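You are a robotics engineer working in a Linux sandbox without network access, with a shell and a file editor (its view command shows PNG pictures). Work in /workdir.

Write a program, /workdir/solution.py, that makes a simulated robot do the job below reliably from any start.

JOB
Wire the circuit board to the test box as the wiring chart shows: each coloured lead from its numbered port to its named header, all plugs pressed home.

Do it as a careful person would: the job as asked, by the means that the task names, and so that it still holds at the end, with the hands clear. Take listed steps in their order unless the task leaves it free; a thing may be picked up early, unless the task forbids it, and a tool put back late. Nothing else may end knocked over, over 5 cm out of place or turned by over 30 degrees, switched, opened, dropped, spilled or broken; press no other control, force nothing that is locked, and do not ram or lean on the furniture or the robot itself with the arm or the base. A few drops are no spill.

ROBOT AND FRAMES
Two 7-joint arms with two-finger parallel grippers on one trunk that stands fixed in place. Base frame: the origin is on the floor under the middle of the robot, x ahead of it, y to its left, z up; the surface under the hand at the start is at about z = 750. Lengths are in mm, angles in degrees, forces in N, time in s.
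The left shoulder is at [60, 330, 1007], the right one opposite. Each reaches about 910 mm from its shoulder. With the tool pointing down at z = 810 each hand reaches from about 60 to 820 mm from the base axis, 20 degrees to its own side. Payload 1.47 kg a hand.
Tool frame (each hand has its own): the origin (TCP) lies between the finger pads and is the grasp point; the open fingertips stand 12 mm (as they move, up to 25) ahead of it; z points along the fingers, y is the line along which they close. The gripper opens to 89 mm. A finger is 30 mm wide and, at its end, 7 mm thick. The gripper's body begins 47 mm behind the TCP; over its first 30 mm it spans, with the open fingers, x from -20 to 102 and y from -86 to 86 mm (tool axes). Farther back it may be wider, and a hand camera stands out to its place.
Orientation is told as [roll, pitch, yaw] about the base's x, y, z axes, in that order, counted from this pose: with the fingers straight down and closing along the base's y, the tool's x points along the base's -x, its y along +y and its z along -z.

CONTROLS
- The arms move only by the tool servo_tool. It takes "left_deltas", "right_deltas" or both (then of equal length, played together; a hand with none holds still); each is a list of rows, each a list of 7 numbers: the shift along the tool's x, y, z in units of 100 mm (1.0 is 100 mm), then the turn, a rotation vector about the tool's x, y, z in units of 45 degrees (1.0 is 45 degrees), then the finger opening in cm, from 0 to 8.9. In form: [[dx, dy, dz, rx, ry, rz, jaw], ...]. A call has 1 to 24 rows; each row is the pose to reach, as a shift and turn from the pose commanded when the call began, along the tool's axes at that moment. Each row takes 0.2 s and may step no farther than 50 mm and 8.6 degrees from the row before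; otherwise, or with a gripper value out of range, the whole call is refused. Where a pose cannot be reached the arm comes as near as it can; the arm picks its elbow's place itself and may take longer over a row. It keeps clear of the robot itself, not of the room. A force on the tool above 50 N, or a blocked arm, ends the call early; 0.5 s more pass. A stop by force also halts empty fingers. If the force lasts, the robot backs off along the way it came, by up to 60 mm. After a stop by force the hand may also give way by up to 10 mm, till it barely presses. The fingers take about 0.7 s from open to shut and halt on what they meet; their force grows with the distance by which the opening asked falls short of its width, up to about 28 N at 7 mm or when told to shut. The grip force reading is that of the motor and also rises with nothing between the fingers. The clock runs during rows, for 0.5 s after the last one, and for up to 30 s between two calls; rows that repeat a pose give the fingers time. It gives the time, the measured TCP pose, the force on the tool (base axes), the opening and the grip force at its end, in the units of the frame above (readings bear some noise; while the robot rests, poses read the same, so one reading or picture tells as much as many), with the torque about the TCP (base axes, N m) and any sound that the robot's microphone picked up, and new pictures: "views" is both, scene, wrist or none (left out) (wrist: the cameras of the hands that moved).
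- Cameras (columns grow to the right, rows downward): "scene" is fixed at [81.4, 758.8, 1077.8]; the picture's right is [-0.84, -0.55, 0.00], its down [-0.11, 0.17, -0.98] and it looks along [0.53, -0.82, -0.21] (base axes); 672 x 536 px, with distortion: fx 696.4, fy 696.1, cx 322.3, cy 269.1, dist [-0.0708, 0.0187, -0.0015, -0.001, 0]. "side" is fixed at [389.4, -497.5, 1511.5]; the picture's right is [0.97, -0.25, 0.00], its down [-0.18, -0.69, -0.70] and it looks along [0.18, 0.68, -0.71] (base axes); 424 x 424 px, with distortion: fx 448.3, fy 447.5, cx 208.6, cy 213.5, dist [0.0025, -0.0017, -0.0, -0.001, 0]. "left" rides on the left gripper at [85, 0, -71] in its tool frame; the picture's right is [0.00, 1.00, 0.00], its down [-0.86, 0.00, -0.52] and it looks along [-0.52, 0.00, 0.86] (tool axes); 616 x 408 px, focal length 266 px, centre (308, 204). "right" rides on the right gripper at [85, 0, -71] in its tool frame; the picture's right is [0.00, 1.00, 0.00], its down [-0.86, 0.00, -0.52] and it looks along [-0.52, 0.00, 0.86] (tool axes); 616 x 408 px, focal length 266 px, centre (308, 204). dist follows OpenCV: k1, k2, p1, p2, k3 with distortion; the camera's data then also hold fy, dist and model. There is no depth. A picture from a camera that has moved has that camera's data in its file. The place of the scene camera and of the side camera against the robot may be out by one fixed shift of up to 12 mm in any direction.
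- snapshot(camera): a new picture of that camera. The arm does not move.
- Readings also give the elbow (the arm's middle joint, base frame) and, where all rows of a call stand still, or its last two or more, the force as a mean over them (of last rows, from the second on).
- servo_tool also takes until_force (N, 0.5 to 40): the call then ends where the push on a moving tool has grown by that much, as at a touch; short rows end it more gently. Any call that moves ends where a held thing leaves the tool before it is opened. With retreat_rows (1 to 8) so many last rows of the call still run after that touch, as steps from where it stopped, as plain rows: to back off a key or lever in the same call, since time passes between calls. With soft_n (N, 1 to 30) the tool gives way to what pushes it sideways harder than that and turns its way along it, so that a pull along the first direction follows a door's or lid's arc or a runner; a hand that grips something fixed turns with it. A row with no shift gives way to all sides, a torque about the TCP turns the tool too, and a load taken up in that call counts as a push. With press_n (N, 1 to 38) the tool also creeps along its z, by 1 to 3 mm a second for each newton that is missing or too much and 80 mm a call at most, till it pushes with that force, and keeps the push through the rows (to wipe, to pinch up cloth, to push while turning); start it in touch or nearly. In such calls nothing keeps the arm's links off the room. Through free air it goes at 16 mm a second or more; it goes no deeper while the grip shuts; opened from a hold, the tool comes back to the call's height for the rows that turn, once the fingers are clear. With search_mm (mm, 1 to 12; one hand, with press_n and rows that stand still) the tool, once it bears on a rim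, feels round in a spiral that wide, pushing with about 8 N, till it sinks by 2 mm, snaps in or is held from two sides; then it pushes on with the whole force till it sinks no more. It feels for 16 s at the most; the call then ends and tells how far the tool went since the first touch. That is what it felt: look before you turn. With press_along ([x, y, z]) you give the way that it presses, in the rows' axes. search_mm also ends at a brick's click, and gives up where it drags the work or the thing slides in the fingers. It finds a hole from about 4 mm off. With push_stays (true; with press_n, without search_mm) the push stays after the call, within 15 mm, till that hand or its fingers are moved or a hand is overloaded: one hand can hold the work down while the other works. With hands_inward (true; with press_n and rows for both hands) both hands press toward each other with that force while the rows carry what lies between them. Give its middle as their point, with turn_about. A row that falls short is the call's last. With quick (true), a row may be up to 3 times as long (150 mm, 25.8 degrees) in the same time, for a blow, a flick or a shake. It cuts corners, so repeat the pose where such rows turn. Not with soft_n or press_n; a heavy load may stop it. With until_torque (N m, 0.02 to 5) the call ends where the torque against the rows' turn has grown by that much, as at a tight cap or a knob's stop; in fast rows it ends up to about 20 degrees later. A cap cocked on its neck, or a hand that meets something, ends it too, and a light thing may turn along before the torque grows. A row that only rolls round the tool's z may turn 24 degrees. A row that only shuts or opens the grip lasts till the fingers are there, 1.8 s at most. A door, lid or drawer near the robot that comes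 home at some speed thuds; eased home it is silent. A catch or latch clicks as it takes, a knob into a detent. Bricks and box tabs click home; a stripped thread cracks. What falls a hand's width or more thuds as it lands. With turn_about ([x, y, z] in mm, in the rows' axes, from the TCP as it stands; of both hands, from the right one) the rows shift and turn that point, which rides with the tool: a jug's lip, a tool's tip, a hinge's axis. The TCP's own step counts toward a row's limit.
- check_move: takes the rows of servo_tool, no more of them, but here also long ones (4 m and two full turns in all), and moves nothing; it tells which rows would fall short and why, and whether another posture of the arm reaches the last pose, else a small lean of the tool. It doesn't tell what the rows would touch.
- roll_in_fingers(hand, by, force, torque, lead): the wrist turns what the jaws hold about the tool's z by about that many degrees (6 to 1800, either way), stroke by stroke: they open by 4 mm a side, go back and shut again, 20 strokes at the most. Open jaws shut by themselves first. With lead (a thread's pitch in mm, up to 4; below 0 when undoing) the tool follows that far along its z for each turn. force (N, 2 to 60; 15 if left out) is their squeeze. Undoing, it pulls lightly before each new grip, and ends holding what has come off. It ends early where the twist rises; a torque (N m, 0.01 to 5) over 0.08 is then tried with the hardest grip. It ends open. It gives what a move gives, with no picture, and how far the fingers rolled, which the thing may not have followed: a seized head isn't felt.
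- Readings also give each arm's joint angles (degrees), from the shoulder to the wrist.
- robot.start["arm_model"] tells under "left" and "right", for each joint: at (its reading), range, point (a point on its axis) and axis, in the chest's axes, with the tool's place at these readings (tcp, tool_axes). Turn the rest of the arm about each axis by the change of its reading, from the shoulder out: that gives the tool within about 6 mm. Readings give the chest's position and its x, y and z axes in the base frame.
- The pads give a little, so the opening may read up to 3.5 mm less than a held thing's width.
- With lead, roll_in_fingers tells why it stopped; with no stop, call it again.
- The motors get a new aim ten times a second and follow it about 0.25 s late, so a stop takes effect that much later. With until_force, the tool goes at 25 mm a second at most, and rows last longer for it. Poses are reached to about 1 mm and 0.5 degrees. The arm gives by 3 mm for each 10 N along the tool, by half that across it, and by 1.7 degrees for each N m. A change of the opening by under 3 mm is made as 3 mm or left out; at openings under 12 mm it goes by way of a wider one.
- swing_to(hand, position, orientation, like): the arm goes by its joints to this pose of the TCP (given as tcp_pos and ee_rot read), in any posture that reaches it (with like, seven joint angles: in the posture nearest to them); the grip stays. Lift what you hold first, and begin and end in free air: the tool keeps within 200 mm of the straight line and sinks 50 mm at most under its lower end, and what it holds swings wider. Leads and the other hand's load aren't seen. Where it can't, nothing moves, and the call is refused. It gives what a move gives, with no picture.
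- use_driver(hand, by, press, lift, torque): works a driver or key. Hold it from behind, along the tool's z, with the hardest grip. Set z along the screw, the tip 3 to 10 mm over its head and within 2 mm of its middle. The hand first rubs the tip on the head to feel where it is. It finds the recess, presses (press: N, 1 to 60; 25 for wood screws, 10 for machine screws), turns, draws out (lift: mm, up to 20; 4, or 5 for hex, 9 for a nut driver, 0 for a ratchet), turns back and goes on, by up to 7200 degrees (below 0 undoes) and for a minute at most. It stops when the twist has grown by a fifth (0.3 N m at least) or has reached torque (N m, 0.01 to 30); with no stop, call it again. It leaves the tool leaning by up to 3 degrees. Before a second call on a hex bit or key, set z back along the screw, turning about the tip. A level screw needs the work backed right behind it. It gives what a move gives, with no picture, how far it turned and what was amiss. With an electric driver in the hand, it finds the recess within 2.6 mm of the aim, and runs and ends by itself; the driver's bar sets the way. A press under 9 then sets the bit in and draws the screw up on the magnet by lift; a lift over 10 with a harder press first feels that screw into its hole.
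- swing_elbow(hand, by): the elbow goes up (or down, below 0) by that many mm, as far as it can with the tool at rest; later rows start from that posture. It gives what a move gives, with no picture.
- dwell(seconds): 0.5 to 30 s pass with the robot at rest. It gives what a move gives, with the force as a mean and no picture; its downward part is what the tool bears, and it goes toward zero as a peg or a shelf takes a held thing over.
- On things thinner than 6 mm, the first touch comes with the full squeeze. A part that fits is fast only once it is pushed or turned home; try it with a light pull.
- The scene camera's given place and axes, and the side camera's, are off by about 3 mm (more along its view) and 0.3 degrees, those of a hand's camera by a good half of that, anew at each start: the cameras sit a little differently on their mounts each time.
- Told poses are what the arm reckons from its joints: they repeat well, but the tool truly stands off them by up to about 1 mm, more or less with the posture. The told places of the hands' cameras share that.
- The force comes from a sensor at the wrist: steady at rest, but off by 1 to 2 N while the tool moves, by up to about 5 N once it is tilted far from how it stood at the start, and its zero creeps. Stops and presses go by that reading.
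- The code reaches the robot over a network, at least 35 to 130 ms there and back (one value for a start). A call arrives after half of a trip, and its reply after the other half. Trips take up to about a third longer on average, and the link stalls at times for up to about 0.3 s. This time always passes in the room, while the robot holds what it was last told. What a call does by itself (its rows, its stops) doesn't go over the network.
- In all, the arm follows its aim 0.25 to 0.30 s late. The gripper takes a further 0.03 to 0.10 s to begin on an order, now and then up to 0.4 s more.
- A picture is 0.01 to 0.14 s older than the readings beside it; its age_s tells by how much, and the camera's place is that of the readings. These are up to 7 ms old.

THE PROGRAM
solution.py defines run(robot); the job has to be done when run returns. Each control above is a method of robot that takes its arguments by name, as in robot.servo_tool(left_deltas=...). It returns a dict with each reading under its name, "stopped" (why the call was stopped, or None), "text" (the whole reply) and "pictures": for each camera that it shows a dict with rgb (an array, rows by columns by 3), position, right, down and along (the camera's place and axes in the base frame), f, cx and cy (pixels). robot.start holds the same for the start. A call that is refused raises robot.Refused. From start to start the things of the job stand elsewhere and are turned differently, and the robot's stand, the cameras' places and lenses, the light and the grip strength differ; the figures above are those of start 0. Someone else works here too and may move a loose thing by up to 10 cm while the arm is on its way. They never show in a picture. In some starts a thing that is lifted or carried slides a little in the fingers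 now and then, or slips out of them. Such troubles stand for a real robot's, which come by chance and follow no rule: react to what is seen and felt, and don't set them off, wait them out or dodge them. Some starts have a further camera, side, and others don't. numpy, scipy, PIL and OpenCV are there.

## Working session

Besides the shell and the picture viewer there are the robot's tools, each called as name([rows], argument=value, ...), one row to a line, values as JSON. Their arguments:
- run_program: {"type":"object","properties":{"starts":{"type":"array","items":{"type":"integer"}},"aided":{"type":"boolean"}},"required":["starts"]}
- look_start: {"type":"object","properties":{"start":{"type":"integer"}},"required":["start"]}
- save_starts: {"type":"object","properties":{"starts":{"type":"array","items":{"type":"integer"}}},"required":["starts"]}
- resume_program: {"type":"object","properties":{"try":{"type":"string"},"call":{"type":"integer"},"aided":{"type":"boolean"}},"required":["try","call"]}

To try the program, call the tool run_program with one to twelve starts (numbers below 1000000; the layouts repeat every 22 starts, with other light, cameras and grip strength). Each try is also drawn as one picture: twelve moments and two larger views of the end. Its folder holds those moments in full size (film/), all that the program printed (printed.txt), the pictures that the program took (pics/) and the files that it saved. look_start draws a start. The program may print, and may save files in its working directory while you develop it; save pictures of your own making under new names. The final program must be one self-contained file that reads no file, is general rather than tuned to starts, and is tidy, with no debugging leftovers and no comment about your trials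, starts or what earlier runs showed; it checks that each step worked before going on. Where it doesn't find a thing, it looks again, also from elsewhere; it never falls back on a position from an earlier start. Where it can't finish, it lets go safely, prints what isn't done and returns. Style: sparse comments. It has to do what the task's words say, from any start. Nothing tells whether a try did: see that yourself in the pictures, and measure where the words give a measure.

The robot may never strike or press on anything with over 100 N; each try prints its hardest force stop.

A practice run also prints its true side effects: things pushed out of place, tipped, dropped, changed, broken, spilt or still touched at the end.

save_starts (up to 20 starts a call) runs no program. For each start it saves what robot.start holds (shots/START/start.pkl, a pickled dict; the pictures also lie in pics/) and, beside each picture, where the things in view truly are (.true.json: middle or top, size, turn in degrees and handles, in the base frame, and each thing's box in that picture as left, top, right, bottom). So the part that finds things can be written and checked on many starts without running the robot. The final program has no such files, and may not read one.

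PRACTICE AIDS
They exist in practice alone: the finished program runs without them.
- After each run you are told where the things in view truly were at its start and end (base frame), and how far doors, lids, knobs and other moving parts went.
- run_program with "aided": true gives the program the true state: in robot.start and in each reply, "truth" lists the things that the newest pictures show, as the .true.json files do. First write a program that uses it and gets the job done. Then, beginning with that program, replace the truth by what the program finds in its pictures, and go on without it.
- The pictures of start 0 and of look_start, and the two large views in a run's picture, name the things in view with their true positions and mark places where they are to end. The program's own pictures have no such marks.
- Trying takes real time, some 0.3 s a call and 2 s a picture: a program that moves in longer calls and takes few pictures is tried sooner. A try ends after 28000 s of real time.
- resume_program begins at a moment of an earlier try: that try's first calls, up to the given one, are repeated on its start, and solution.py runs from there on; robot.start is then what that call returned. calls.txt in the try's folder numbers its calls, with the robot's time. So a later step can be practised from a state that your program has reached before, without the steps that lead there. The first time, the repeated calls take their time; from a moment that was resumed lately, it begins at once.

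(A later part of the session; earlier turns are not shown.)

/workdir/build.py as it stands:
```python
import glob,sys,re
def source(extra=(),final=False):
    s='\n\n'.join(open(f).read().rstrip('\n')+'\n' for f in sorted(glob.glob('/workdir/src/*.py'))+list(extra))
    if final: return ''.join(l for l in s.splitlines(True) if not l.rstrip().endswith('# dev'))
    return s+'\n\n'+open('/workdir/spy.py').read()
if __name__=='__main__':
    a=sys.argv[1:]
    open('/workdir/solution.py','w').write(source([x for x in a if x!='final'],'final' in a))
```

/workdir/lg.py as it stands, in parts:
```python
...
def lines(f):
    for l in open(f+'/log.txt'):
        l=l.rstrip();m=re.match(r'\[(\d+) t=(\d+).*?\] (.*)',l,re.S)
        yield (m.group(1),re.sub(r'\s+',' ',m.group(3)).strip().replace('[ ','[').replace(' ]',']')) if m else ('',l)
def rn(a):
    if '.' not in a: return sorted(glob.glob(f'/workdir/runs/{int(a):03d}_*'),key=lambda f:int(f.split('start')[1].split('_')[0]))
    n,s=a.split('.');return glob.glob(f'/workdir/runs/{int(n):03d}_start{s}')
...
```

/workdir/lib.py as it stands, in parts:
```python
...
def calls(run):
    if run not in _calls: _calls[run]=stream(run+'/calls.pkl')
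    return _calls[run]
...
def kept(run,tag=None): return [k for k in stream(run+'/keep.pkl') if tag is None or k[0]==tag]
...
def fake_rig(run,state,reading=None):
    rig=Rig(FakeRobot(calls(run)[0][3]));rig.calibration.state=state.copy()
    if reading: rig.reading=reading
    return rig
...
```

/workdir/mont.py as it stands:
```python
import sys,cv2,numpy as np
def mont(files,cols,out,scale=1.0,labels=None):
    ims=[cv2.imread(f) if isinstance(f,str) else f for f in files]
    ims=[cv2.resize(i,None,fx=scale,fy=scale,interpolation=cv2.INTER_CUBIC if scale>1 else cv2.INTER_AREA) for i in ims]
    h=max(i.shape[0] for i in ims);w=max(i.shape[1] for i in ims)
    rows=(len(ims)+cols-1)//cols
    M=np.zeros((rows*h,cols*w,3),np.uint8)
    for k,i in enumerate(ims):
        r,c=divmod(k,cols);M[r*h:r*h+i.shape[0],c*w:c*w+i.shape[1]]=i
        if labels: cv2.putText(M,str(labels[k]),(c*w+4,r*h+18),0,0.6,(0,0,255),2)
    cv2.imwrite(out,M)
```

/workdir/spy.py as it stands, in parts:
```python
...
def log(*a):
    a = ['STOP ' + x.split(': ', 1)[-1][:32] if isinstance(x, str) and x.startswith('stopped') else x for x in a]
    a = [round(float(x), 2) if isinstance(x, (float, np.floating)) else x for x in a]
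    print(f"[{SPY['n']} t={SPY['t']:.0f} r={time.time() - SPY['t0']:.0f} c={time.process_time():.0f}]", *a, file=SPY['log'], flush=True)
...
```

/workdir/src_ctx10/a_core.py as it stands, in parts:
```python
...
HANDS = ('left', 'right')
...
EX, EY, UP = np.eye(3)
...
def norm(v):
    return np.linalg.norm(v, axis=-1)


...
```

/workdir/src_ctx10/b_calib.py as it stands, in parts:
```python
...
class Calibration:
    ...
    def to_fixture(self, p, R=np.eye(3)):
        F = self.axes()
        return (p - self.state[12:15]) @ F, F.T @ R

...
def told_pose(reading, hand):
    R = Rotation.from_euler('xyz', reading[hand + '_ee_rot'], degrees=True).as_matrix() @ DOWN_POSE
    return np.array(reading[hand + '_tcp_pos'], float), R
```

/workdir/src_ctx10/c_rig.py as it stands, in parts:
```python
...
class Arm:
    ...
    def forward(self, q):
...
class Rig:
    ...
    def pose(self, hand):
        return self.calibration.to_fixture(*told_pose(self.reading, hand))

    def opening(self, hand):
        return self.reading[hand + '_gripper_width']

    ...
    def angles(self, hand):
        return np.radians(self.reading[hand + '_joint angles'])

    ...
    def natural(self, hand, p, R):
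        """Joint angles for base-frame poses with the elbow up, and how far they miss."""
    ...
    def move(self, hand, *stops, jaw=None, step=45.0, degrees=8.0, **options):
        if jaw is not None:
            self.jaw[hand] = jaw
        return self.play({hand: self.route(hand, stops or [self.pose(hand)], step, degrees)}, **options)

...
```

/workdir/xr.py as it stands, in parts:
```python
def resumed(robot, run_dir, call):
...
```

```bash
cd /workdir && export OMP_NUM_THREADS=1 OPENBLAS_NUM_THREADS=1; cat > t55.py <<'E'
from lib import *
import lg
out=[]
for b in sys.argv[1:]:
  for run in lg.rn(b):
    st=kept(run,'scene')[0][2]['state'];rig=fake_rig(run,st);c=rig.calibration
    L=[(int(n),l) for n,l in lg.lines(run) if n]
    steps=[n for n,l in L if l.startswith('STEP')]
    for h in HANDS:
        C=[x for x in calls(run) if h+'_tcp_pos' in x[3] and x[0]>1]
        N=np.array([x[0] for x in C])
        P,R=map(np.array,zip(*[told_pose(x[3],h) for x in C]));q=np.radians([x[3][h+'_joint angles'] for x in C])
        qn=rig.natural(h,P,R)[0]
        J=c.to_fixture(rig.arms[h].forward(q)[2])[0];Jn=c.to_fixture(rig.arms[h].forward(qn)[2])[0]
        sag=Jn[:,3,2]-J[:,3,2];off=norm(Jn[:,3]-J[:,3])
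        for a,e in zip(steps,steps[1:]+[N[-1]]):
            k=np.searchsorted(N,a,'right')-1;m=(N>a)&(N<=e-4)
            if not m.any(): continue
            lo=np.nonzero(m)[0][J[m,3,2].argmin()]
            out.append((run[-11:].replace('start',''),a,h[0],sag[k],off[k],sag[m].max(),J[lo,3,2],sag[lo],N[lo],np.degrees(q[k]).round(),np.degrees(q[lo]).round()))
A=np.array([o[3:8] for o in out])
print(len(A));print('sag at step',np.histogram(A[:,0],[-999,0,10,20,40,60,80,100,150,999])[0])
print('off at step',np.histogram(A[:,1],[0,50,100,150,200,250,300,999])[0])
print('lowest elbow',np.histogram(A[:,3],[-999,150,200,250,300,350,400,999])[0])
for o in sorted(out,key=lambda o:o[6])[:45]: print(*o[:3],np.round(o[3:8]),*o[8:])
for lo,hi in ((-99,10),(10,20),(20,40),(40,60),(60,100),(100,999)):
    m=(A[:,0]>=lo)&(A[:,0]<hi);print(lo,hi,m.sum(),(A[m,3]<300).sum(),(A[m,2]>150).sum())
E
python t55.py 19 21
```

```text
1372
sag at step [295 596 259 179  26   7   9   1   0]
off at step [884 438  38  12   0   0   0]
lowest elbow [   1    8   16   22   41  282 1002]
021_85 421 r [ 67. 129. 320. 125. 319.] 457 [-19.  61.  79.  62. -55.  87.  42.] [ -48.  118.   97.  106.  -34.   37. -161.]
021_84 454 r [ 53. 118. 252. 169. 223.] 473 [-13.  56.  69.  65. -52.  75.  45.] [-13. 109. 100.  83. -48.  26. -62.]
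019_73 786 r [  4.  38. 271. 171. 194.] 811 [ 27.  20. -35.  79.  11.  85.  -7.] [  -7.  107.   88.   98.  -18.   -1. -149.]
019_73 908 r [ 34. 112. 262. 173. 198.] 924 [-50.  35.  75.  78. -34.  92.  21.] [  3. 108. 100.  78. -54.  17. -26.]
019_78 453 l [ 38.  90. 264. 178. 262.] 471 [-11.  56.  63.  56. -48.  86.  37.] [-53. 105.  89. 105. -24.  39. -81.]
019_68 169 l [ 49. 112. 235. 185. 235.] 211 [-11.  55.  66.  64. -50.  74.  45.] [-58. 103.  85. 104. -12.  45. -63.]
021_91 647 l [ 37. 105. 282. 186. 259.] 670 [-28.  46.  61.  72. -34.  77.  28.] [-44. 103.  84. 111. -26.  22.  16.]
021_85 797 l [ 28.  78.  28. 186.   1.] 848 [ 44.  52. -53.  57.  41.  82.   1.] [ -6.  94.   5.  27. 101. 119. -65.]
021_86 534 l [ 50. 121. 243. 195. 242.] 564 [-30.  51.  69.  71. -41.  80.  32.] [-70. 102.  87. 105.  -5.  53. -70.]
021_84 361 r [ 57. 123. 252. 201. 206.] 380 [-14.  57.  71.  65. -54.  76.  46.] [-29. 101.  90.  96. -13.  12.  64.]
019_79 651 r [ 91. 155. 275. 205. 275.] 657 [-16.  67.  89.  63. -71.  95.  48.] [-66. 101.  95. 103. -48.  64. 116.]
019_68 61 l [ 51. 115. 190. 211. 176.] 71 [-12.  56.  68.  64. -51.  75.  45.] [-39. 100.  95.  74. -26.  90. -49.]
019_73 871 l [ 90. 183. 264. 213. 264.] 877 [-61.  56.  87.  81. -55.  96.  65.] [-78. 100.  94. 102. -34.  86. -60.]
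019_73 103 r [  0.   5. 212. 213. 158.] 132 [-4. 17.  5. 80. -2. 84.  1.] [-12.  98.  86.  96.  21.   6.   0.]
019_73 267 r [ 38. 118. 166. 219.  98.] 288 [-51.  37.  77.  77. -36.  92.  21.] [ 28.  97.  86.  68. -15.  14. 129.]
021_85 266 l [ 65. 134. 299. 225. 275.] 285 [-25.  57.  76.  67. -51.  84.  38.] [-70.  95.  85. 116. -71.  27.  94.]
019_73 590 l [ 99. 193. 299. 231. 299.] 602 [-61.  59.  90.  81. -58.  97.  66.] [-128.   96.   96.  128.  -91.   98.  -56.]
021_85 368 r [  0.   1. 260. 231. 247.] 410 [-14.  17.  -1.  79.   0.  84. -15.] [-26.  96.  94.  98. -71.  41. -29.]
021_87 166 r [ 78. 131. 268. 232. 264.] 176 [ -9.  67.  89.  56. -66. 102.  49.] [-25.  98. 109.  94. -83.  79. -80.]
019_68 519 r [106. 165. 311. 240. 311.] 531 [-24.  72.  97.  62. -78. 100.  40.] [-92.  97. 113. 142. -82.  78.  55.]
021_84 419 r [ 44.  98. 259. 241. 250.] 430 [ -6.  56.  67.  57. -46.  93.  44.] [-55.  94.  93. 104. -50.  54. -55.]
019_71 186 r [  2.  25. 242. 242. 193.] 193 [  2.  38.  17.  66. -10.  72.  18.] [ -38.   92.   82.   97.  -57.   14. -159.]
019_73 908 l [ 82. 175. 257. 243. 257.] 914 [-61.  54.  84.  81. -52.  94.  64.] [-70.  96. 106.  95. -55.  97. -73.]
019_78 212 l [ 41. 106. 220. 245. 220.] 231 [-22.  50.  63.  67. -38.  79.  33.] [-60.  93.  95.  93. -34.  82.  11.]
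019_78 331 l [ 36.  87. 245. 247. 245.] 350 [-10.  55.  61.  55. -46.  85.  36.] [-77.  92.  88. 111. -37.  60.  18.]
019_79 573 r [  2.  26. 217. 251. 217.] 605 [ 32.  38. -18.  66.  12.  73.  15.] [-49.  91.  88. 101. -34.  62.  15.]
019_73 446 r [  2.  27. 171. 252.  96.] 469 [-20.  18.  26.  79.  -8.  84.   5.] [13. 90. 86. 78.  9.  5. 10.]
019_73 610 l [ 87. 180. 289. 256. 273.] 613 [-54.  57.  87.  79. -62. 100.  69.] [-130.   91.   93.  129.  -90.   92.  -26.]
019_68 169 r [ -0.   0. 201. 263. 191.] 203 [-24.  17.  -1.  79.   0.  84. -25.] [ -39.   88.   82.  117.   16.   -6. -134.]
019_73 574 l [ 59. 149. 291. 263. 291.] 586 [-52.  48.  76.  80. -53.  93.  66.] [-137.   93.  115.  134.  -66.   84.   47.]
019_77 362 l [ 19.  74. 185. 266. 184.] 379 [-19.  42.  45.  69. -29.  75.  24.] [-72.  87.  83. 103.   1.  58. -90.]
019_73 389 r [ 81. 175. 236. 266. 110.] 416 [-52.  52.  95.  76. -53. 102.  30.] [  30.   88.   87.   63. -109.   70.   53.]
019_68 112 l [ 54. 118. 229. 270. 229.] 122 [-12.  57.  70.  63. -54.  76.  46.] [-52.  88.  93. 103. -56.  59. -46.]
021_89 635 l [  0.   1. 166. 273. 154.] 661 [-10.  17.  -1.  79.   0.  84. -10.] [-30.  86.  83. 102.  35.  14.  10.]
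019_73 631 l [ 98. 191. 256. 274. 256.] 639 [-61.  59.  90.  81. -57.  97.  66.] [-96.  90. 108. 103. -54. 129. -85.]
019_73 631 r [  2.  25.  22. 277.  14.] 642 [-19.  18.  24.  78.  -8.  85.   5.] [  46.   81.   58.   43.   21.   23. -144.]
019_73 855 l [ 59. 150. 275. 278. 275.] 867 [-52.  48.  76.  80. -53.  93.  66.] [-138.   90.  114.  134.  -64.   82.   46.]
021_90 629 l [ 16.  60. 222. 286. 222.] 641 [ 46.  47. -42.  57.  32.  88.  12.] [ -56.   82.   77.  108. -176.   -5. -122.]
019_68 476 r [ -0.   0. 268. 286. 268.] 515 [-25.  17.   0.  79.  -0.  84. -25.] [ -66.   88.  108.  145. -109.   84.  -20.]
019_76 567 r [ 16.  61.  42. 292.  18.] 575 [ 51.  46. -41.  60.  30.  78.  15.] [ 35.  74. -22.  21.  64.  65. -15.]
021_91 697 l [ 49. 112. 147. 293. 145.] 715 [-21.  56.  68.  63. -50.  85.  35.] [-23.  82.  87.  78. -49.  52. -47.]
019_78 281 l [ 48. 101. 192. 294. 192.] 294 [-12.  60.  70.  55. -56.  89.  38.] [-28.  82.  88.  99. -60.  42. -30.]
019_73 892 l [ 59. 150. 259. 295. 259.] 904 [-52.  48.  76.  81. -52.  92.  66.] [-140.   87.  113.  134.  -63.   78.   46.]
019_73 223 r [ 40. 122. 118. 295. 118.] 234 [-51.  38.  78.  77. -37.  93.  22.] [  2.  80.  78.  79. -27.  36.  28.]
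019_73 346 r [ 70. 161. 175. 296. 175.] 374 [-51.  49.  92.  75. -50. 101.  28.] [ -0.  85. 104.  75. -68.  77. -72.]
-99 10 891 10 18
10 20 259 3 6
20 40 179 6 10
40 60 26 15 13
60 100 16 12 12
100 999 1 1 1
```

```bash
cd /workdir && export OMP_NUM_THREADS=1 OPENBLAS_NUM_THREADS=1; cat xr.py; cat x8.py; cat > t56.py <<'E'
from lib import *
import lg
for b in sys.argv[1:]:
  for run in lg.rn(b):
    C=calls(run)
    for a,x in zip(C,C[1:]):
        if x[1]=='swing_elbow':
            h=x[2]['hand']
            print(run[-11:],x[0],h,np.array(a[3][h+'_elbow']).round(),np.array(x[3][h+'_elbow']).round(),np.round(a[3][h+'_joint angles']),np.round(x[3][h+'_joint angles']),np.array(x[3][h+'_tcp_pos'])-a[3][h+'_tcp_pos'],x[3]['stopped'],round(x[3]['t']-a[3]['t'],1))
E
python t56.py 19 21; python lg.py 19.68 -r58:90 -a -w200
```

```text
def resumed(robot, run_dir, call):
    import pickle
    def stream(f):
        with open(f, 'rb') as o:
            while True:
                try: yield pickle.load(o)
                except EOFError: return
    first = next(stream(run_dir + '/calls.pkl'))[3]
    robot.start = {**first, **robot.start}
    d = [k[2] for k in stream(run_dir + '/keep.pkl') if k[0] == 'scene' and k[1] <= call][-1]
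    job = Job(robot); job.rig.calibration.state = d['state'].copy()
    job.seated = [s for s in SOCKETS for p in d['plugs'] if p['socket'] == s.name]; job.pressed = set(job.seated)
    return job
def truths(job):
    T = job.robot.snapshot(camera='left').get('truth', [])
    for s in job.seated:
        P = [job.rig.calibration.to_fixture(np.array(t['centre'], float))[0] - seated_plug(s).pos for t in T if t['name'] == COLOURS[s.colour] + ' plug']
        if P: log('   TRUE', s.name, min(P, key=norm), job.proud.get(s))
CALL,HAND,STAGES=86,'right',(17,14)
019_start79 377 right [ 258. -188. 1178.] [ 246. -177. 1182.] [ 31.  46.  24.  78. -26.  54. -38.] [ 36.  44.  16.  79. -19.  53. -42.] [0.1 0.1 0.3] None 1.1
021_start85 151 left [ 335.  231. 1063.] [ 335.  231. 1064.] [  20.   69.   -2.   27. -161.  -96. -103.] [  20.   69.   -2.   27. -161.  -96. -103.] [0.  0.1 0.3] None 0.9
021_start85 153 left [ 335.  230. 1063.] [ 335.  230. 1063.] [  20.   69.   -2.   28. -162.  -96. -106.] [  20.   69.   -2.   28. -162.  -96. -106.] [-0.1  0.1 -0.3] None 0.9
== 019_start68
58 go None l [0.1 0.8 -0.2] [-34. 33. 75. 109. -46. 48. 62.] r [0.9 0.3 -0.2] [15. 0. -0. 125. 8. 35. 10.]
59 go None l [-0.6 -0.8 -1.4] [-79. 22. 131. 151. -87. 41. 123.] r [-0.9 -0.5 -0.] [10. -28. 17. 169. -2. 3. 33.]
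60 go None l [1.2 0.6 -0.3] [-83. 46. 107. 141. -64. 35. 71.] r [0.3 0.3 0.9] [37. -25. -38. 149. 13. 26. -7.]
61 go None l [-0.6 -2. 0.9] [-12. 56. 68. 64. -51. 75. 45.] r [0.8 -0.4 -0.7] [32. 37. -37. 72. 30. 76. -5.]
61 shares [0.6 0.8 0.8 1. 0.6 0.8 0.5 0.8]
61 seated? POWER [-0.2 -1.6 0.8] 4.5 0.9
61 seated? USB [-1.7 0.3 -0.2] 7.98 0.78
61 survey [2, 2, 2, 2, 2, 2] 2 []
61 STEP 2 7.4 l white [187.6 208.4 6.] pass w16 o29 a52 r12 f-23 ang100 tilt11 roll0 [6.2 7.4 7.8 7.8 8.3 8.3 8.3 8.3]
62 go None l [-0.5 1.2 0.7] [-23. 62. 64. 76. -60. 65. 18.] r [-0.8 -0.2 -0.7] [11. 23. -48. 78. 17. 86. -36.]
62 near 0.54 fit 0.81 0.91 [0. -0. 0.1] [-0.5 -0.4 0.1]
64 down None [0.1 -0.1 0.6] [0.7 0.1 0.3]
65 shut 16.0 [16.] [46.2] [0.4 -0. 0.2] None
66 carry None [-0.1 0.5 0.4] [0.5 0.2 0.] 16.0 [-20. 65. 62. 74. -61. 63. 18.]
66 spread left [58.4 133. 395.] [0.4 0. -0.9]
67 carry None [0.2 0.8 0.4] [0.2 0.2 -0.1] 16.0 [-23. 31. 78. 77. -50. 79. 51.]
68 carry None [0.2 0.6 0.4] [0.4 -0. -0.2] 16.0 [-72. 32. 115. 102. -47. 75. 47.]
69 carry None [0.3 0.1 -1.1] [0.2 0.1 0.2] 16.0 [-74. 34. 109. 116. -53. 62. 54.]
70 carry None [0.5 0.2 0.4] [0.2 -0. -0.1] 16.0 [-38. 26. 78. 122. -61. 46. 77.]
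70 way pass {'direct': inf, 'pass': 4.0, 'pass twice': inf, 'shift': 9.5}
70 handover 3.74 [0. 150. 150.] [-0.3 0.7 -0.7] entry [30. 0. -3.] area [150.6] [10.] [12.]
71 carry None [0.3 0.6 0.6] [0.5 -0. 0.] 16.0 [-39. 100. 95. 74. -26. 90. -49.]
72 go None r [0.3 -0.3 -1.] [32. 26. -9. 91. 46. 66. -142.] l [-0.1 -0.1 -0.3] [-39. 100. 94. 74. -26. 90. -49.]
72 held [0.5 0.8] 0.0 fit 0.66 163.74 [-0.5 -0.2 -0.6] [-0. 0.8 -0.1]
74 in None [-1.3 -0.2 -0.7] [127.3]
76 took 12.5 [12.] [0.4 1.2 -0.2] None
78 let go None [-0.4 0. 0.2] [47.1 267.5 219.3] [0.5 0.7 0.3]
79 go None l [-0.7 0.5 -0.4] [-62. 43. 85. 76. -43. 97. 15.]
79 way direct {'direct': 0.8, 'pass': inf, 'pass twice': 5.5, 'shift': 9.5}
79 seat right SERIAL tool [[0.0, -0.98, -0.17], [0.0, 0.17, -0.98]]
81 carry None [-0.2 -1.1 0.1] [0.1 -0.1 -0.2] 12.5 [77. 28. -50. 114. 41. 49. 94.]
82 go None l [0.1 -0.7 0.1] [-55. 84. 84. 102. -26. 64. 7.] r [-0.1 0.1 0.2] [77. 28. -50. 114. 41. 49. 94.]
82 held [0.7 0.5] 0.5 fit 0.33 104.59 [-1. 0.4 -2.4] [-0.7 -0.2 0.3]
82 area [166.6] angle [9.8] cost 0.52
90 probe (0, 0) [-0.3 -0.1] 8.6 7.2@6/0 6.5@9/0 5.0@12/0 0.5@12/2SNAP 0.5 [0.1 -0.2 -0.3] 12.2
```

```bash
cd /workdir && export OMP_NUM_THREADS=1 OPENBLAS_NUM_THREADS=1; cat x7.py | head -20; cat spy.py | head -60; cat > x9.py <<'E'
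def run(robot):
    job = resumed(robot, '/workdir/runs/019_start68', 71)
    rig = job.rig
    rig.jaw['left'] = 0
    p0 = rig.pose('left')
    def show(tag):
        q = rig.natural('left', *told_pose(rig.reading, 'left'))[0]
        log(tag, rig.reading['left_elbow'], rig.arms['left'].forward(q)[2][0, 3], np.degrees(rig.angles('left')).round(), np.degrees(q).round(), rig.pose('left')[0] - p0[0], rig.opening('left'), rig.reading.get('stopped'), rig.reading['t'])
    show('before')
    for by in (180, 100):
        rig.reading = robot.swing_elbow(hand='left', by=by)
        log(rig.reading['text'][:300])
        show('after')
    rig.move('left', (p0[0] + UP * 30, p0[1]))
    show('moved')
E
python build.py xr.py x9.py
```

```text
def run(robot):
    job = resumed(robot, '/workdir/runs/019_start69', CALL)
    rig = job.rig
    for jaw in STAGES:
        s = rig.move(HAND, jaw=jaw, hold=1)
        log(jaw, s, rig.opening(HAND), rig.reading[HAND + '_gripper_force'], rig.force(HAND), rig.reading['t'])
    s = rig.move(HAND, jaw=0, hold=2, look=True)
    log(0, s, rig.opening(HAND), rig.reading[HAND + '_gripper_force'], rig.force(HAND))
import pickle, time, traceback
np.set_printoptions(precision=1, suppress=True, linewidth=220)
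_run = run
SPY = {'n': 0, 't': 0}
def log(*a):
    a = ['STOP ' + x.split(': ', 1)[-1][:32] if isinstance(x, str) and x.startswith('stopped') else x for x in a]
    a = [round(float(x), 2) if isinstance(x, (float, np.floating)) else x for x in a]
    print(f"[{SPY['n']} t={SPY['t']:.0f} r={time.time() - SPY['t0']:.0f} c={time.process_time():.0f}]", *a, file=SPY['log'], flush=True)
def describe(k):
    if k is None: return None
    if isinstance(k, Firming): return f'{k.cost:.1f} {k.hand[0]} FIRM {k.plug.socket.name.replace(" ","")} tilt{between(k.pose[1][:,2],-UP):.0f}'
    if isinstance(k, Tug): return f"{k.cost:.1f} {k.hand[0]} TUG {COLOURS[k.plug.colour]} {k.plug.pos} fit{k.plug.fit:.1f} at {shifted(k.pose, UP * TIP)[0]} tilt{between(k.pose[1][:,2],-UP):.0f}"
    g=k.grip;return f"{k.cost:.1f} {k.hand[0]} {COLOURS[k.plug.colour]} {k.plug.pos} {k.way} w{g.width[0]:.0f} o{k.opening:.0f} a{g.area[0]:.0f} r{g.rear[0]:.0f} f{g.front[0]:.0f} ang{g.angle()[0]:.0f} tilt{between(k.pose[1][:,2],-UP):.0f} roll{k.roll:.0f}"
def keep(tag, obj):
    def strip(o):
        if isinstance(o, View):
            return {k: v for k, v in o.__dict__.items() if k in ('hand', 'f', 'centre', 'pos', 'axes', 'grippers', 'limbs', 'file', 'told_pos', 'told_axes', 'reading')}
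        if isinstance(o, Socket): return o.name
        if isinstance(o, (list, tuple)): return [strip(x) for x in o]
        if isinstance(o, dict): return {strip(k): strip(v) for k, v in o.items()}
        if hasattr(o, '__dataclass_fields__'): return {k: strip(v) for k, v in o.__dict__.items()}
        return o
    with open('keep.pkl', 'ab') as f: pickle.dump((tag, SPY['n'], strip(obj)), f)
_vinit = View.__init__
def _vi(self, picture, hand, reading):
    _vinit(self, picture, hand, reading); self.file = picture.get('file', '000_' + hand)
View.__init__ = _vi
class Spy:
    def __init__(self, robot):
        self._r = robot; self.start = robot.start; self.Refused = robot.Refused
    def __getattr__(self, name):
        f = getattr(self._r, name)
        def call(**kw):
            SPY['n'] += 1
            r = f(**kw)
            SPY['t'] = r.get('t', SPY['t'])
            for l in r.get('text', '').splitlines():
                if l.startswith('heard') and l != 'heard: snap': log('   ', l.upper())
            for c, p in (r.get('pictures') or {}).items(): p['file'] = f"{SPY['n']:03d}_{c}"
            with open('calls.pkl', 'ab') as o:
                pickle.dump((SPY['n'], name, kw, {**r, 'pictures': {c: {k: v for k, v in p.items() if k != 'rgb'} for c, p in (r.get('pictures') or {}).items()}}), o)
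            return r
        return call
def why():
    import sys
    e = sys.exc_info()[1]
    return e if isinstance(e, Setback) else traceback.format_exc()
def run(robot):
    SPY['log'] = open('log.txt', 'w'); SPY['t0'] = time.time()
    with open('calls.pkl', 'wb') as o: pickle.dump((0, 'start', {}, {**robot.start, 'pictures': {c: {k: v for k, v in p.items() if k != 'rgb'} for c, p in robot.start['pictures'].items()}}), o)
    try:
        _run(Spy(robot))
    except Exception:
        log(traceback.format_exc()); print(traceback.format_exc()[-300:])
    import resource
    log('end', resource.getrusage(resource.RUSAGE_SELF).ru_maxrss // 1024, 'MB')
```

resume_program(try="019_start68", call=71)

```text
start 68: the program ran to its end; ended at 269 s after 3 calls; force stops 0; side effects: white lead b is still touched; picture: runs/022_start68/film.png
truly, at the start (base frame, mm): red lead middle [549.0, -50.0, 781.0]; red plug middle [583.0, -191.0, 765.0], turned -113.0 degrees; red plug middle [589.0, -37.0, 784.0], turned -174.0 degrees; blue lead middle [529.0, -37.0, 783.0]; blue plug middle [652.0, -119.0, 766.0], turned -141.0 degrees; blue plug middle [473.0, 17.0, 764.0], turned -148.0 degrees; white lead middle [643.0, 62.0, 774.0]; white plug middle [536.0, -33.0, 784.0], turned -169.0 degrees; white plug middle [750.0, 128.0, 756.0], turned 65.0 degrees; yellow lead middle [474.0, -122.0, 776.0]; yellow plug middle [513.0, -73.0, 785.0], turned 135.0 degrees; yellow plug middle [459.0, -25.0, 762.0], turned 43.0 degrees; green lead middle [615.0, -96.0, 777.0]; green plug middle [613.0, 42.0, 765.0], turned -68.0 degrees; green plug middle [616.0, -82.0, 784.0], turned 166.0 degrees; orange lead middle [608.0, -105.0, 796.0]
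truly, at the end (base frame, mm): red lead middle [661.0, -156.0, 802.0]; red plug middle [555.0, -170.0, 777.0], turned 160.0 degrees; red plug middle [620.0, -127.0, 788.0], turned 90.0 degrees; blue lead middle [538.0, -69.0, 778.0]; blue plug middle [656.0, -124.0, 770.0], turned -126.0 degrees; blue plug middle [473.0, 7.0, 764.0], turned 178.0 degrees; white lead middle [584.0, 105.0, 838.0]; white plug middle [649.0, 204.0, 757.0], turned 69.0 degrees; white plug middle [563.0, 70.0, 931.0], turned -23.0 degrees; yellow lead middle [464.0, -119.0, 769.0]; yellow plug middle [498.0, -59.0, 778.0], turned -109.0 degrees; yellow plug middle [457.0, -24.0, 761.0], turned 36.0 degrees; green lead middle [570.0, -113.0, 796.0]; green plug middle [605.0, -3.0, 776.0], turned -53.0 degrees; green plug middle [506.0, -85.0, 788.0], turned 91.0 degrees; orange lead middle [576.0, -162.0, 791.0]
```

```bash
cd /workdir && cat runs/022_start68/log.txt
```

```text
[0 t=0 r=0 c=1] before [316.9, 472.1, 961.1] [ 326.5  357.  1137.1] [-39. 100.  95.  74. -26.  90. -49.] [[ -9.  54.  17.  72.  48. 101. -91.]] [0. 0. 0.] 16.0 None 265.4
[1 t=268 r=3 c=1] t: 267.5
left_tcp_pos: [570.9, 100.2, 895.4]
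left_ee_rot: [67.2, 48.3, 128.2]
left_ft_force: [0.1, -0.2, -0.4]
left_ft_torque: [-0.02, 0.04, -0.05]
left_gripper_width: 16.0
left_gripper_force: 25.8
left_joint angles: [-7.5, 54.0, 14.4, 72.0, 48.9, 101.2, -91.1]
left_elbow: [326.0, 352.2, 1138.1]
rig
[1 t=268 r=3 c=1] after [326.0, 352.2, 1138.1] [ 326.5  356.4 1137.2] [ -7.  54.  14.  72.  49. 101. -91.] [[ -9.  54.  17.  72.  47. 100. -90.]] [-0.  -0.9 -0.2] 16.0 None 267.5
[2 t=268 r=4 c=1] t: 268.4
left_tcp_pos: [571.1, 100.5, 895.4]
left_ee_rot: [67.3, 48.3, 128.2]
left_ft_force: [0.1, -0.4, 0.0]
left_ft_torque: [0.02, 0.0, -0.05]
left_gripper_width: 16.0
left_gripper_force: 25.9
left_joint angles: [-7.6, 54.2, 14.6, 71.8, 48.8, 101.3, -90.9]
left_elbow: [327.1, 352.0, 1137.0]
left h
[2 t=268 r=4 c=1] after [327.1, 352.0, 1137.0] [ 326.9  356.5 1136.5] [ -8.  54.  15.  72.  49. 101. -91.] [[ -9.  54.  17.  72.  47. 101. -90.]] [ 0.2 -0.6 -0.2] 16.0 None 268.4
[3 t=269 r=5 c=1] moved [320.1, 354.0, 1150.1] [ 319.9  356.  1150.1] [ -8.  51.  15.  72.  49. 103. -89.] [[ -9.  52.  17.  72.  49. 102. -88.]] [-0.1 -0.8 28.8] 16.0 None 269.2
[3 t=269 r=5 c=1] end 121 MB
```

```bash
cd /workdir && export OMP_NUM_THREADS=1 OPENBLAS_NUM_THREADS=1; cat > t57.py <<'E'
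from lib import *
import lg
out=[]
for b in sys.argv[1:]:
  for run in lg.rn(b):
    C={x[0]:x for x in calls(run)}
    for n,l in lg.lines(run):
        if n and l.startswith('probe'):
            k=int(n)
            while C[k][2].get('until_force')!=3.0: k-=1
            h=[h for h in HANDS if h+'_deltas' in C[k][2]][0]
            f=np.array(C[k][3][h+'_ft_force'])-C[k-1][3][h+'_ft_force']
            hard=[C[j][3]['stopped'].split('limit at')[1][:6] for j in range(k,int(n)+3) if j in C and 'limit at' in (C[j][3].get('stopped') or '')]
            out.append((norm(f[:2]),f[2],run[-11:],n,l[:110],hard))
out.sort(key=lambda o:-o[0])
print(len(out))
for o in out[:30]: print(np.round(o[:2],1),*o[2:])
print()
for o in out:
    if o[-1]: print(np.round(o[:2],1),*o[2:])
E
python t57.py 19 21
```

```text
617
[9.3 4.7] 021_start86 627 probe (1.8, 0) [4.6 8.3] 10.7 11.1@2/5 11.1 [1. 4.1 1.3] 16.0 []
[9.2 9.9] 021_start89 724 probe (0, 0) [0.8 1.] 10.8 17.1@11/2 17.1 [-0.4 -0.6 0.2] 6.5 [' 89 N ']
[6.9 5.7] 019_start68 1038 probe (0, 0) [1. 0.8] 9.8 9.7@2/2 7.8@6/1 6.0@11/1 1.3@10/2SNAP 1.2 [-1.4 0.2 0.] 16.0 []
[4.8 0.4] 021_start85 398 probe (0, 0) [-0.2 -5.7] 8.7 12.7@2/3 12.9@10/2 12.9 [0.4 0.2 0.3] 12.8 []
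[2.7 0.7] 021_start88 654 probe (1.8, 0) [0.3 0.3] 8.3 7.5@4/2 7.0@8/1 5.0@11/1 0.1@10/2SNAP 0.1 [-1.5 -0.1 -0.8] 16.0 []
[2.7 1.4] 021_start85 702 probe (-1.8, 0) [-1.4 0.4] 11.5 11.0@4/1 10.3@6/1 8.7@12/1 8.4@13/1 8.2@15/1 8.1@16/1 8.1 [0.6 0.1 -0.3] 24.0 []
[2.5 2.6] 021_start89 625 probe (0, 0) [1. -0.3] 10.5 10.0@4/0 9.6@9/3 7.4@11/1 7.0@13/1 6.7@14/1 6.6@14/0 2.6@1/0SNAP 2.5 [0.3 -1.1 0.7 []
[2.5 0.8] 021_start91 972 probe (0, 1.7) [-0.1 -0.] 7.6 6.2@4/2 5.3@8/0 3.7@12/1 -0.7@12/1SNAP -0.7 [-1.6 0.9 0.2] 12.1 []
[2.5 1.3] 019_start78 24 probe (0, 0) [-0.5 1.1] 9.4 7.6@3/2 6.9@9/2 5.5@12/2 1.0@11/1SNAP 0.8 [0. 0.3 0.] 12.1 []
[2.4 0.7] 019_start79 486 probe (0, 0) [-1.3 0.4] 8.1 8.0@5/0 6.6@7/0 4.9@10/1 0.3@12/1SNAP 0.3 [1.7 0.3 -1.1] 16.0 []
[ 2.1 -0.5] 021_start85 690 probe (1.8, 0) [0.1 0.5] 10.9 11.5@3/2 9.4@7/0 7.6@12/0 7.4@14/1 7.2@14/0 7.1@15/1 7.1@14/1 7.1 [5.8 0.4 1.2]  []
[2.1 0.5] 019_start70 865 probe (0, 0) [1.1 0.1] 9.5 8.3@3/2 7.4@7/2 6.0@10/1 1.2@12/2SNAP 1.3 [-1.6 0.4 -0.3] 15.9 []
[1.9 1.8] 019_start72 469 probe (0, 1.7) [1.3 -1.9] 8.9 8.4@4/2 7.3@7/2 7.4@13/3 7.3@16/2 7.3 [1.4 0.5 2.4] 16.0 []
[1.9 1. ] 021_start91 564 probe (0, 0) [-1.5 -0.] 8.3 7.6@5/2 7.1@9/0 6.7@15/2 6.2@17/1 5.7@23/2 5.1@25/1 5.1 [0.2 0.5 0.] 16.1 []
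[1.9 0.2] 019_start76 558 probe (0, -1.7) [0.7 -0.9] 8.0 6.4@3/0 5.6@7/1 4.1@11/0 -0.9@12/0SNAP -1.0 [-0.3 -1. 0.] 24.0 []
[1.9 1. ] 019_start75 79 probe (0, 0) [-0.4 0.3] 8.7 7.0@4/0 5.9@10/1 4.4@12/0 0.1@13/2SNAP 0.1 [-0.5 0.4 -0.2] 16.1 []
[1.8 0.8] 019_start69 376 probe (0, 0) [0.4 -0.8] 8.6 7.4@7/2 7.3@11/3 7.1@8/0 7.1 [-0.8 -1. -0.7] 12.0 []
[1.7 1.6] 019_start72 447 probe (1.8, 0) [2.5 -2.3] 8.7 7.4@4/2 7.4@9/2 7.3@13/2 7.3 [1.5 0.6 2.1] 16.0 []
[ 1.7 -1.8] 019_start78 60 probe (0, 0) [2.2 1.9] 10.3 9.2@4/3 8.4@9/2 8.4@13/1 8.4@17/3 8.4 [1.5 1.2 3.9] 12.1 []
[1.7 0.5] 021_start81 230 probe (0, 1.7) [1.5 0.2] 9.0 7.2@1/3 7.0@10/2 7.1@14/2 7.1 [-0.8 -0.1 -0.2] 11.8 []
[ 1.7 -2.3] 021_start90 250 probe (1.8, 1.7) [2.2 -3.3] 11.6 11.3@3/1 10.4@7/2 9.5@10/4 9.5 [-2. -1.3 4.3] 11.9 []
[1.6 3.2] 019_start70 264 probe (1.8, 0) [2. -0.] 7.6 6.9@5/1 6.7@11/2 6.7@16/3 6.7 [3.9 -0.4 -2.4] 15.9 []
[1.6 0.3] 019_start74 27 probe (0, 0) [-0.3 -0.7] 7.3 5.9@3/1 4.5@8/1 2.9@13/2 -1.2@12/0SNAP -1.2 [0.2 0.2 -0.1] 12.0 []
[1.6 0.8] 021_start91 280 probe (0, 0) [-1.4 -0.6] 10.9 10.0@4/2 9.1@8/3 7.4@11/3 7.3@12/1 6.9@14/1 6.7@15/1 6.7@14/1 6.7 [0.8 -0.8 -0.6 []
[1.5 2. ] 019_start72 438 probe (0, 0) [-3.6 3.9] 10.5 9.9@5/1 9.1@8/1 7.4@11/3 7.5@16/3 7.5@20/4 7.5 [1.5 0.1 2.4] 16.0 []
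[1.5 1.5] 019_start70 234 probe (0, 0) [0.6 0.6] 10.1 9.7@7/0 9.7@11/1 9.8@16/2 9.8 [3.8 1.1 -0.4] 15.9 []
[1.5 1.2] 019_start70 186 probe (0, 0) [1.2 -0.5] 7.1 6.2@5/2 4.7@9/1 3.6@13/2 -0.6@11/1SNAP -0.6 [0.9 0.9 -0.4] 15.9 []
[ 1.5 -0.3] 019_start71 625 probe (0, 0) [-0.8 -0.7] 9.4 8.7@4/1 8.7@8/2 8.5@13/3 8.5 [-0.3 -1.4 0.7] 16.4 []
[1.4 0.9] 019_start74 310 probe (0, 0) [-1. 0.] 6.6 6.1@4/1 5.2@8/2 3.9@11/1 -0.6@12/1SNAP -0.8 [0.9 0.5 0.3] 23.9 []
[1.4 1.3] 019_start75 165 probe (0, 0) [0.9 -1.5] 8.6 8.2@5/2 7.4@8/3 6.1@11/1 1.9@12/1SNAP 2.0 [-0.6 0.3 0.1] 12.0 []

[9.2 9.9] 021_start89 724 probe (0, 0) [0.8 1.] 10.8 17.1@11/2 17.1 [-0.4 -0.6 0.2] 6.5 [' 89 N ']
[0.5 0.1] 019_start69 118 probe (0, 0) [4.6 0.5] 9.7 18.5@-2/0 12.4@1/1 12.4 [0.3 -0.5 0.3] 2.9 [' 95 N ']
```

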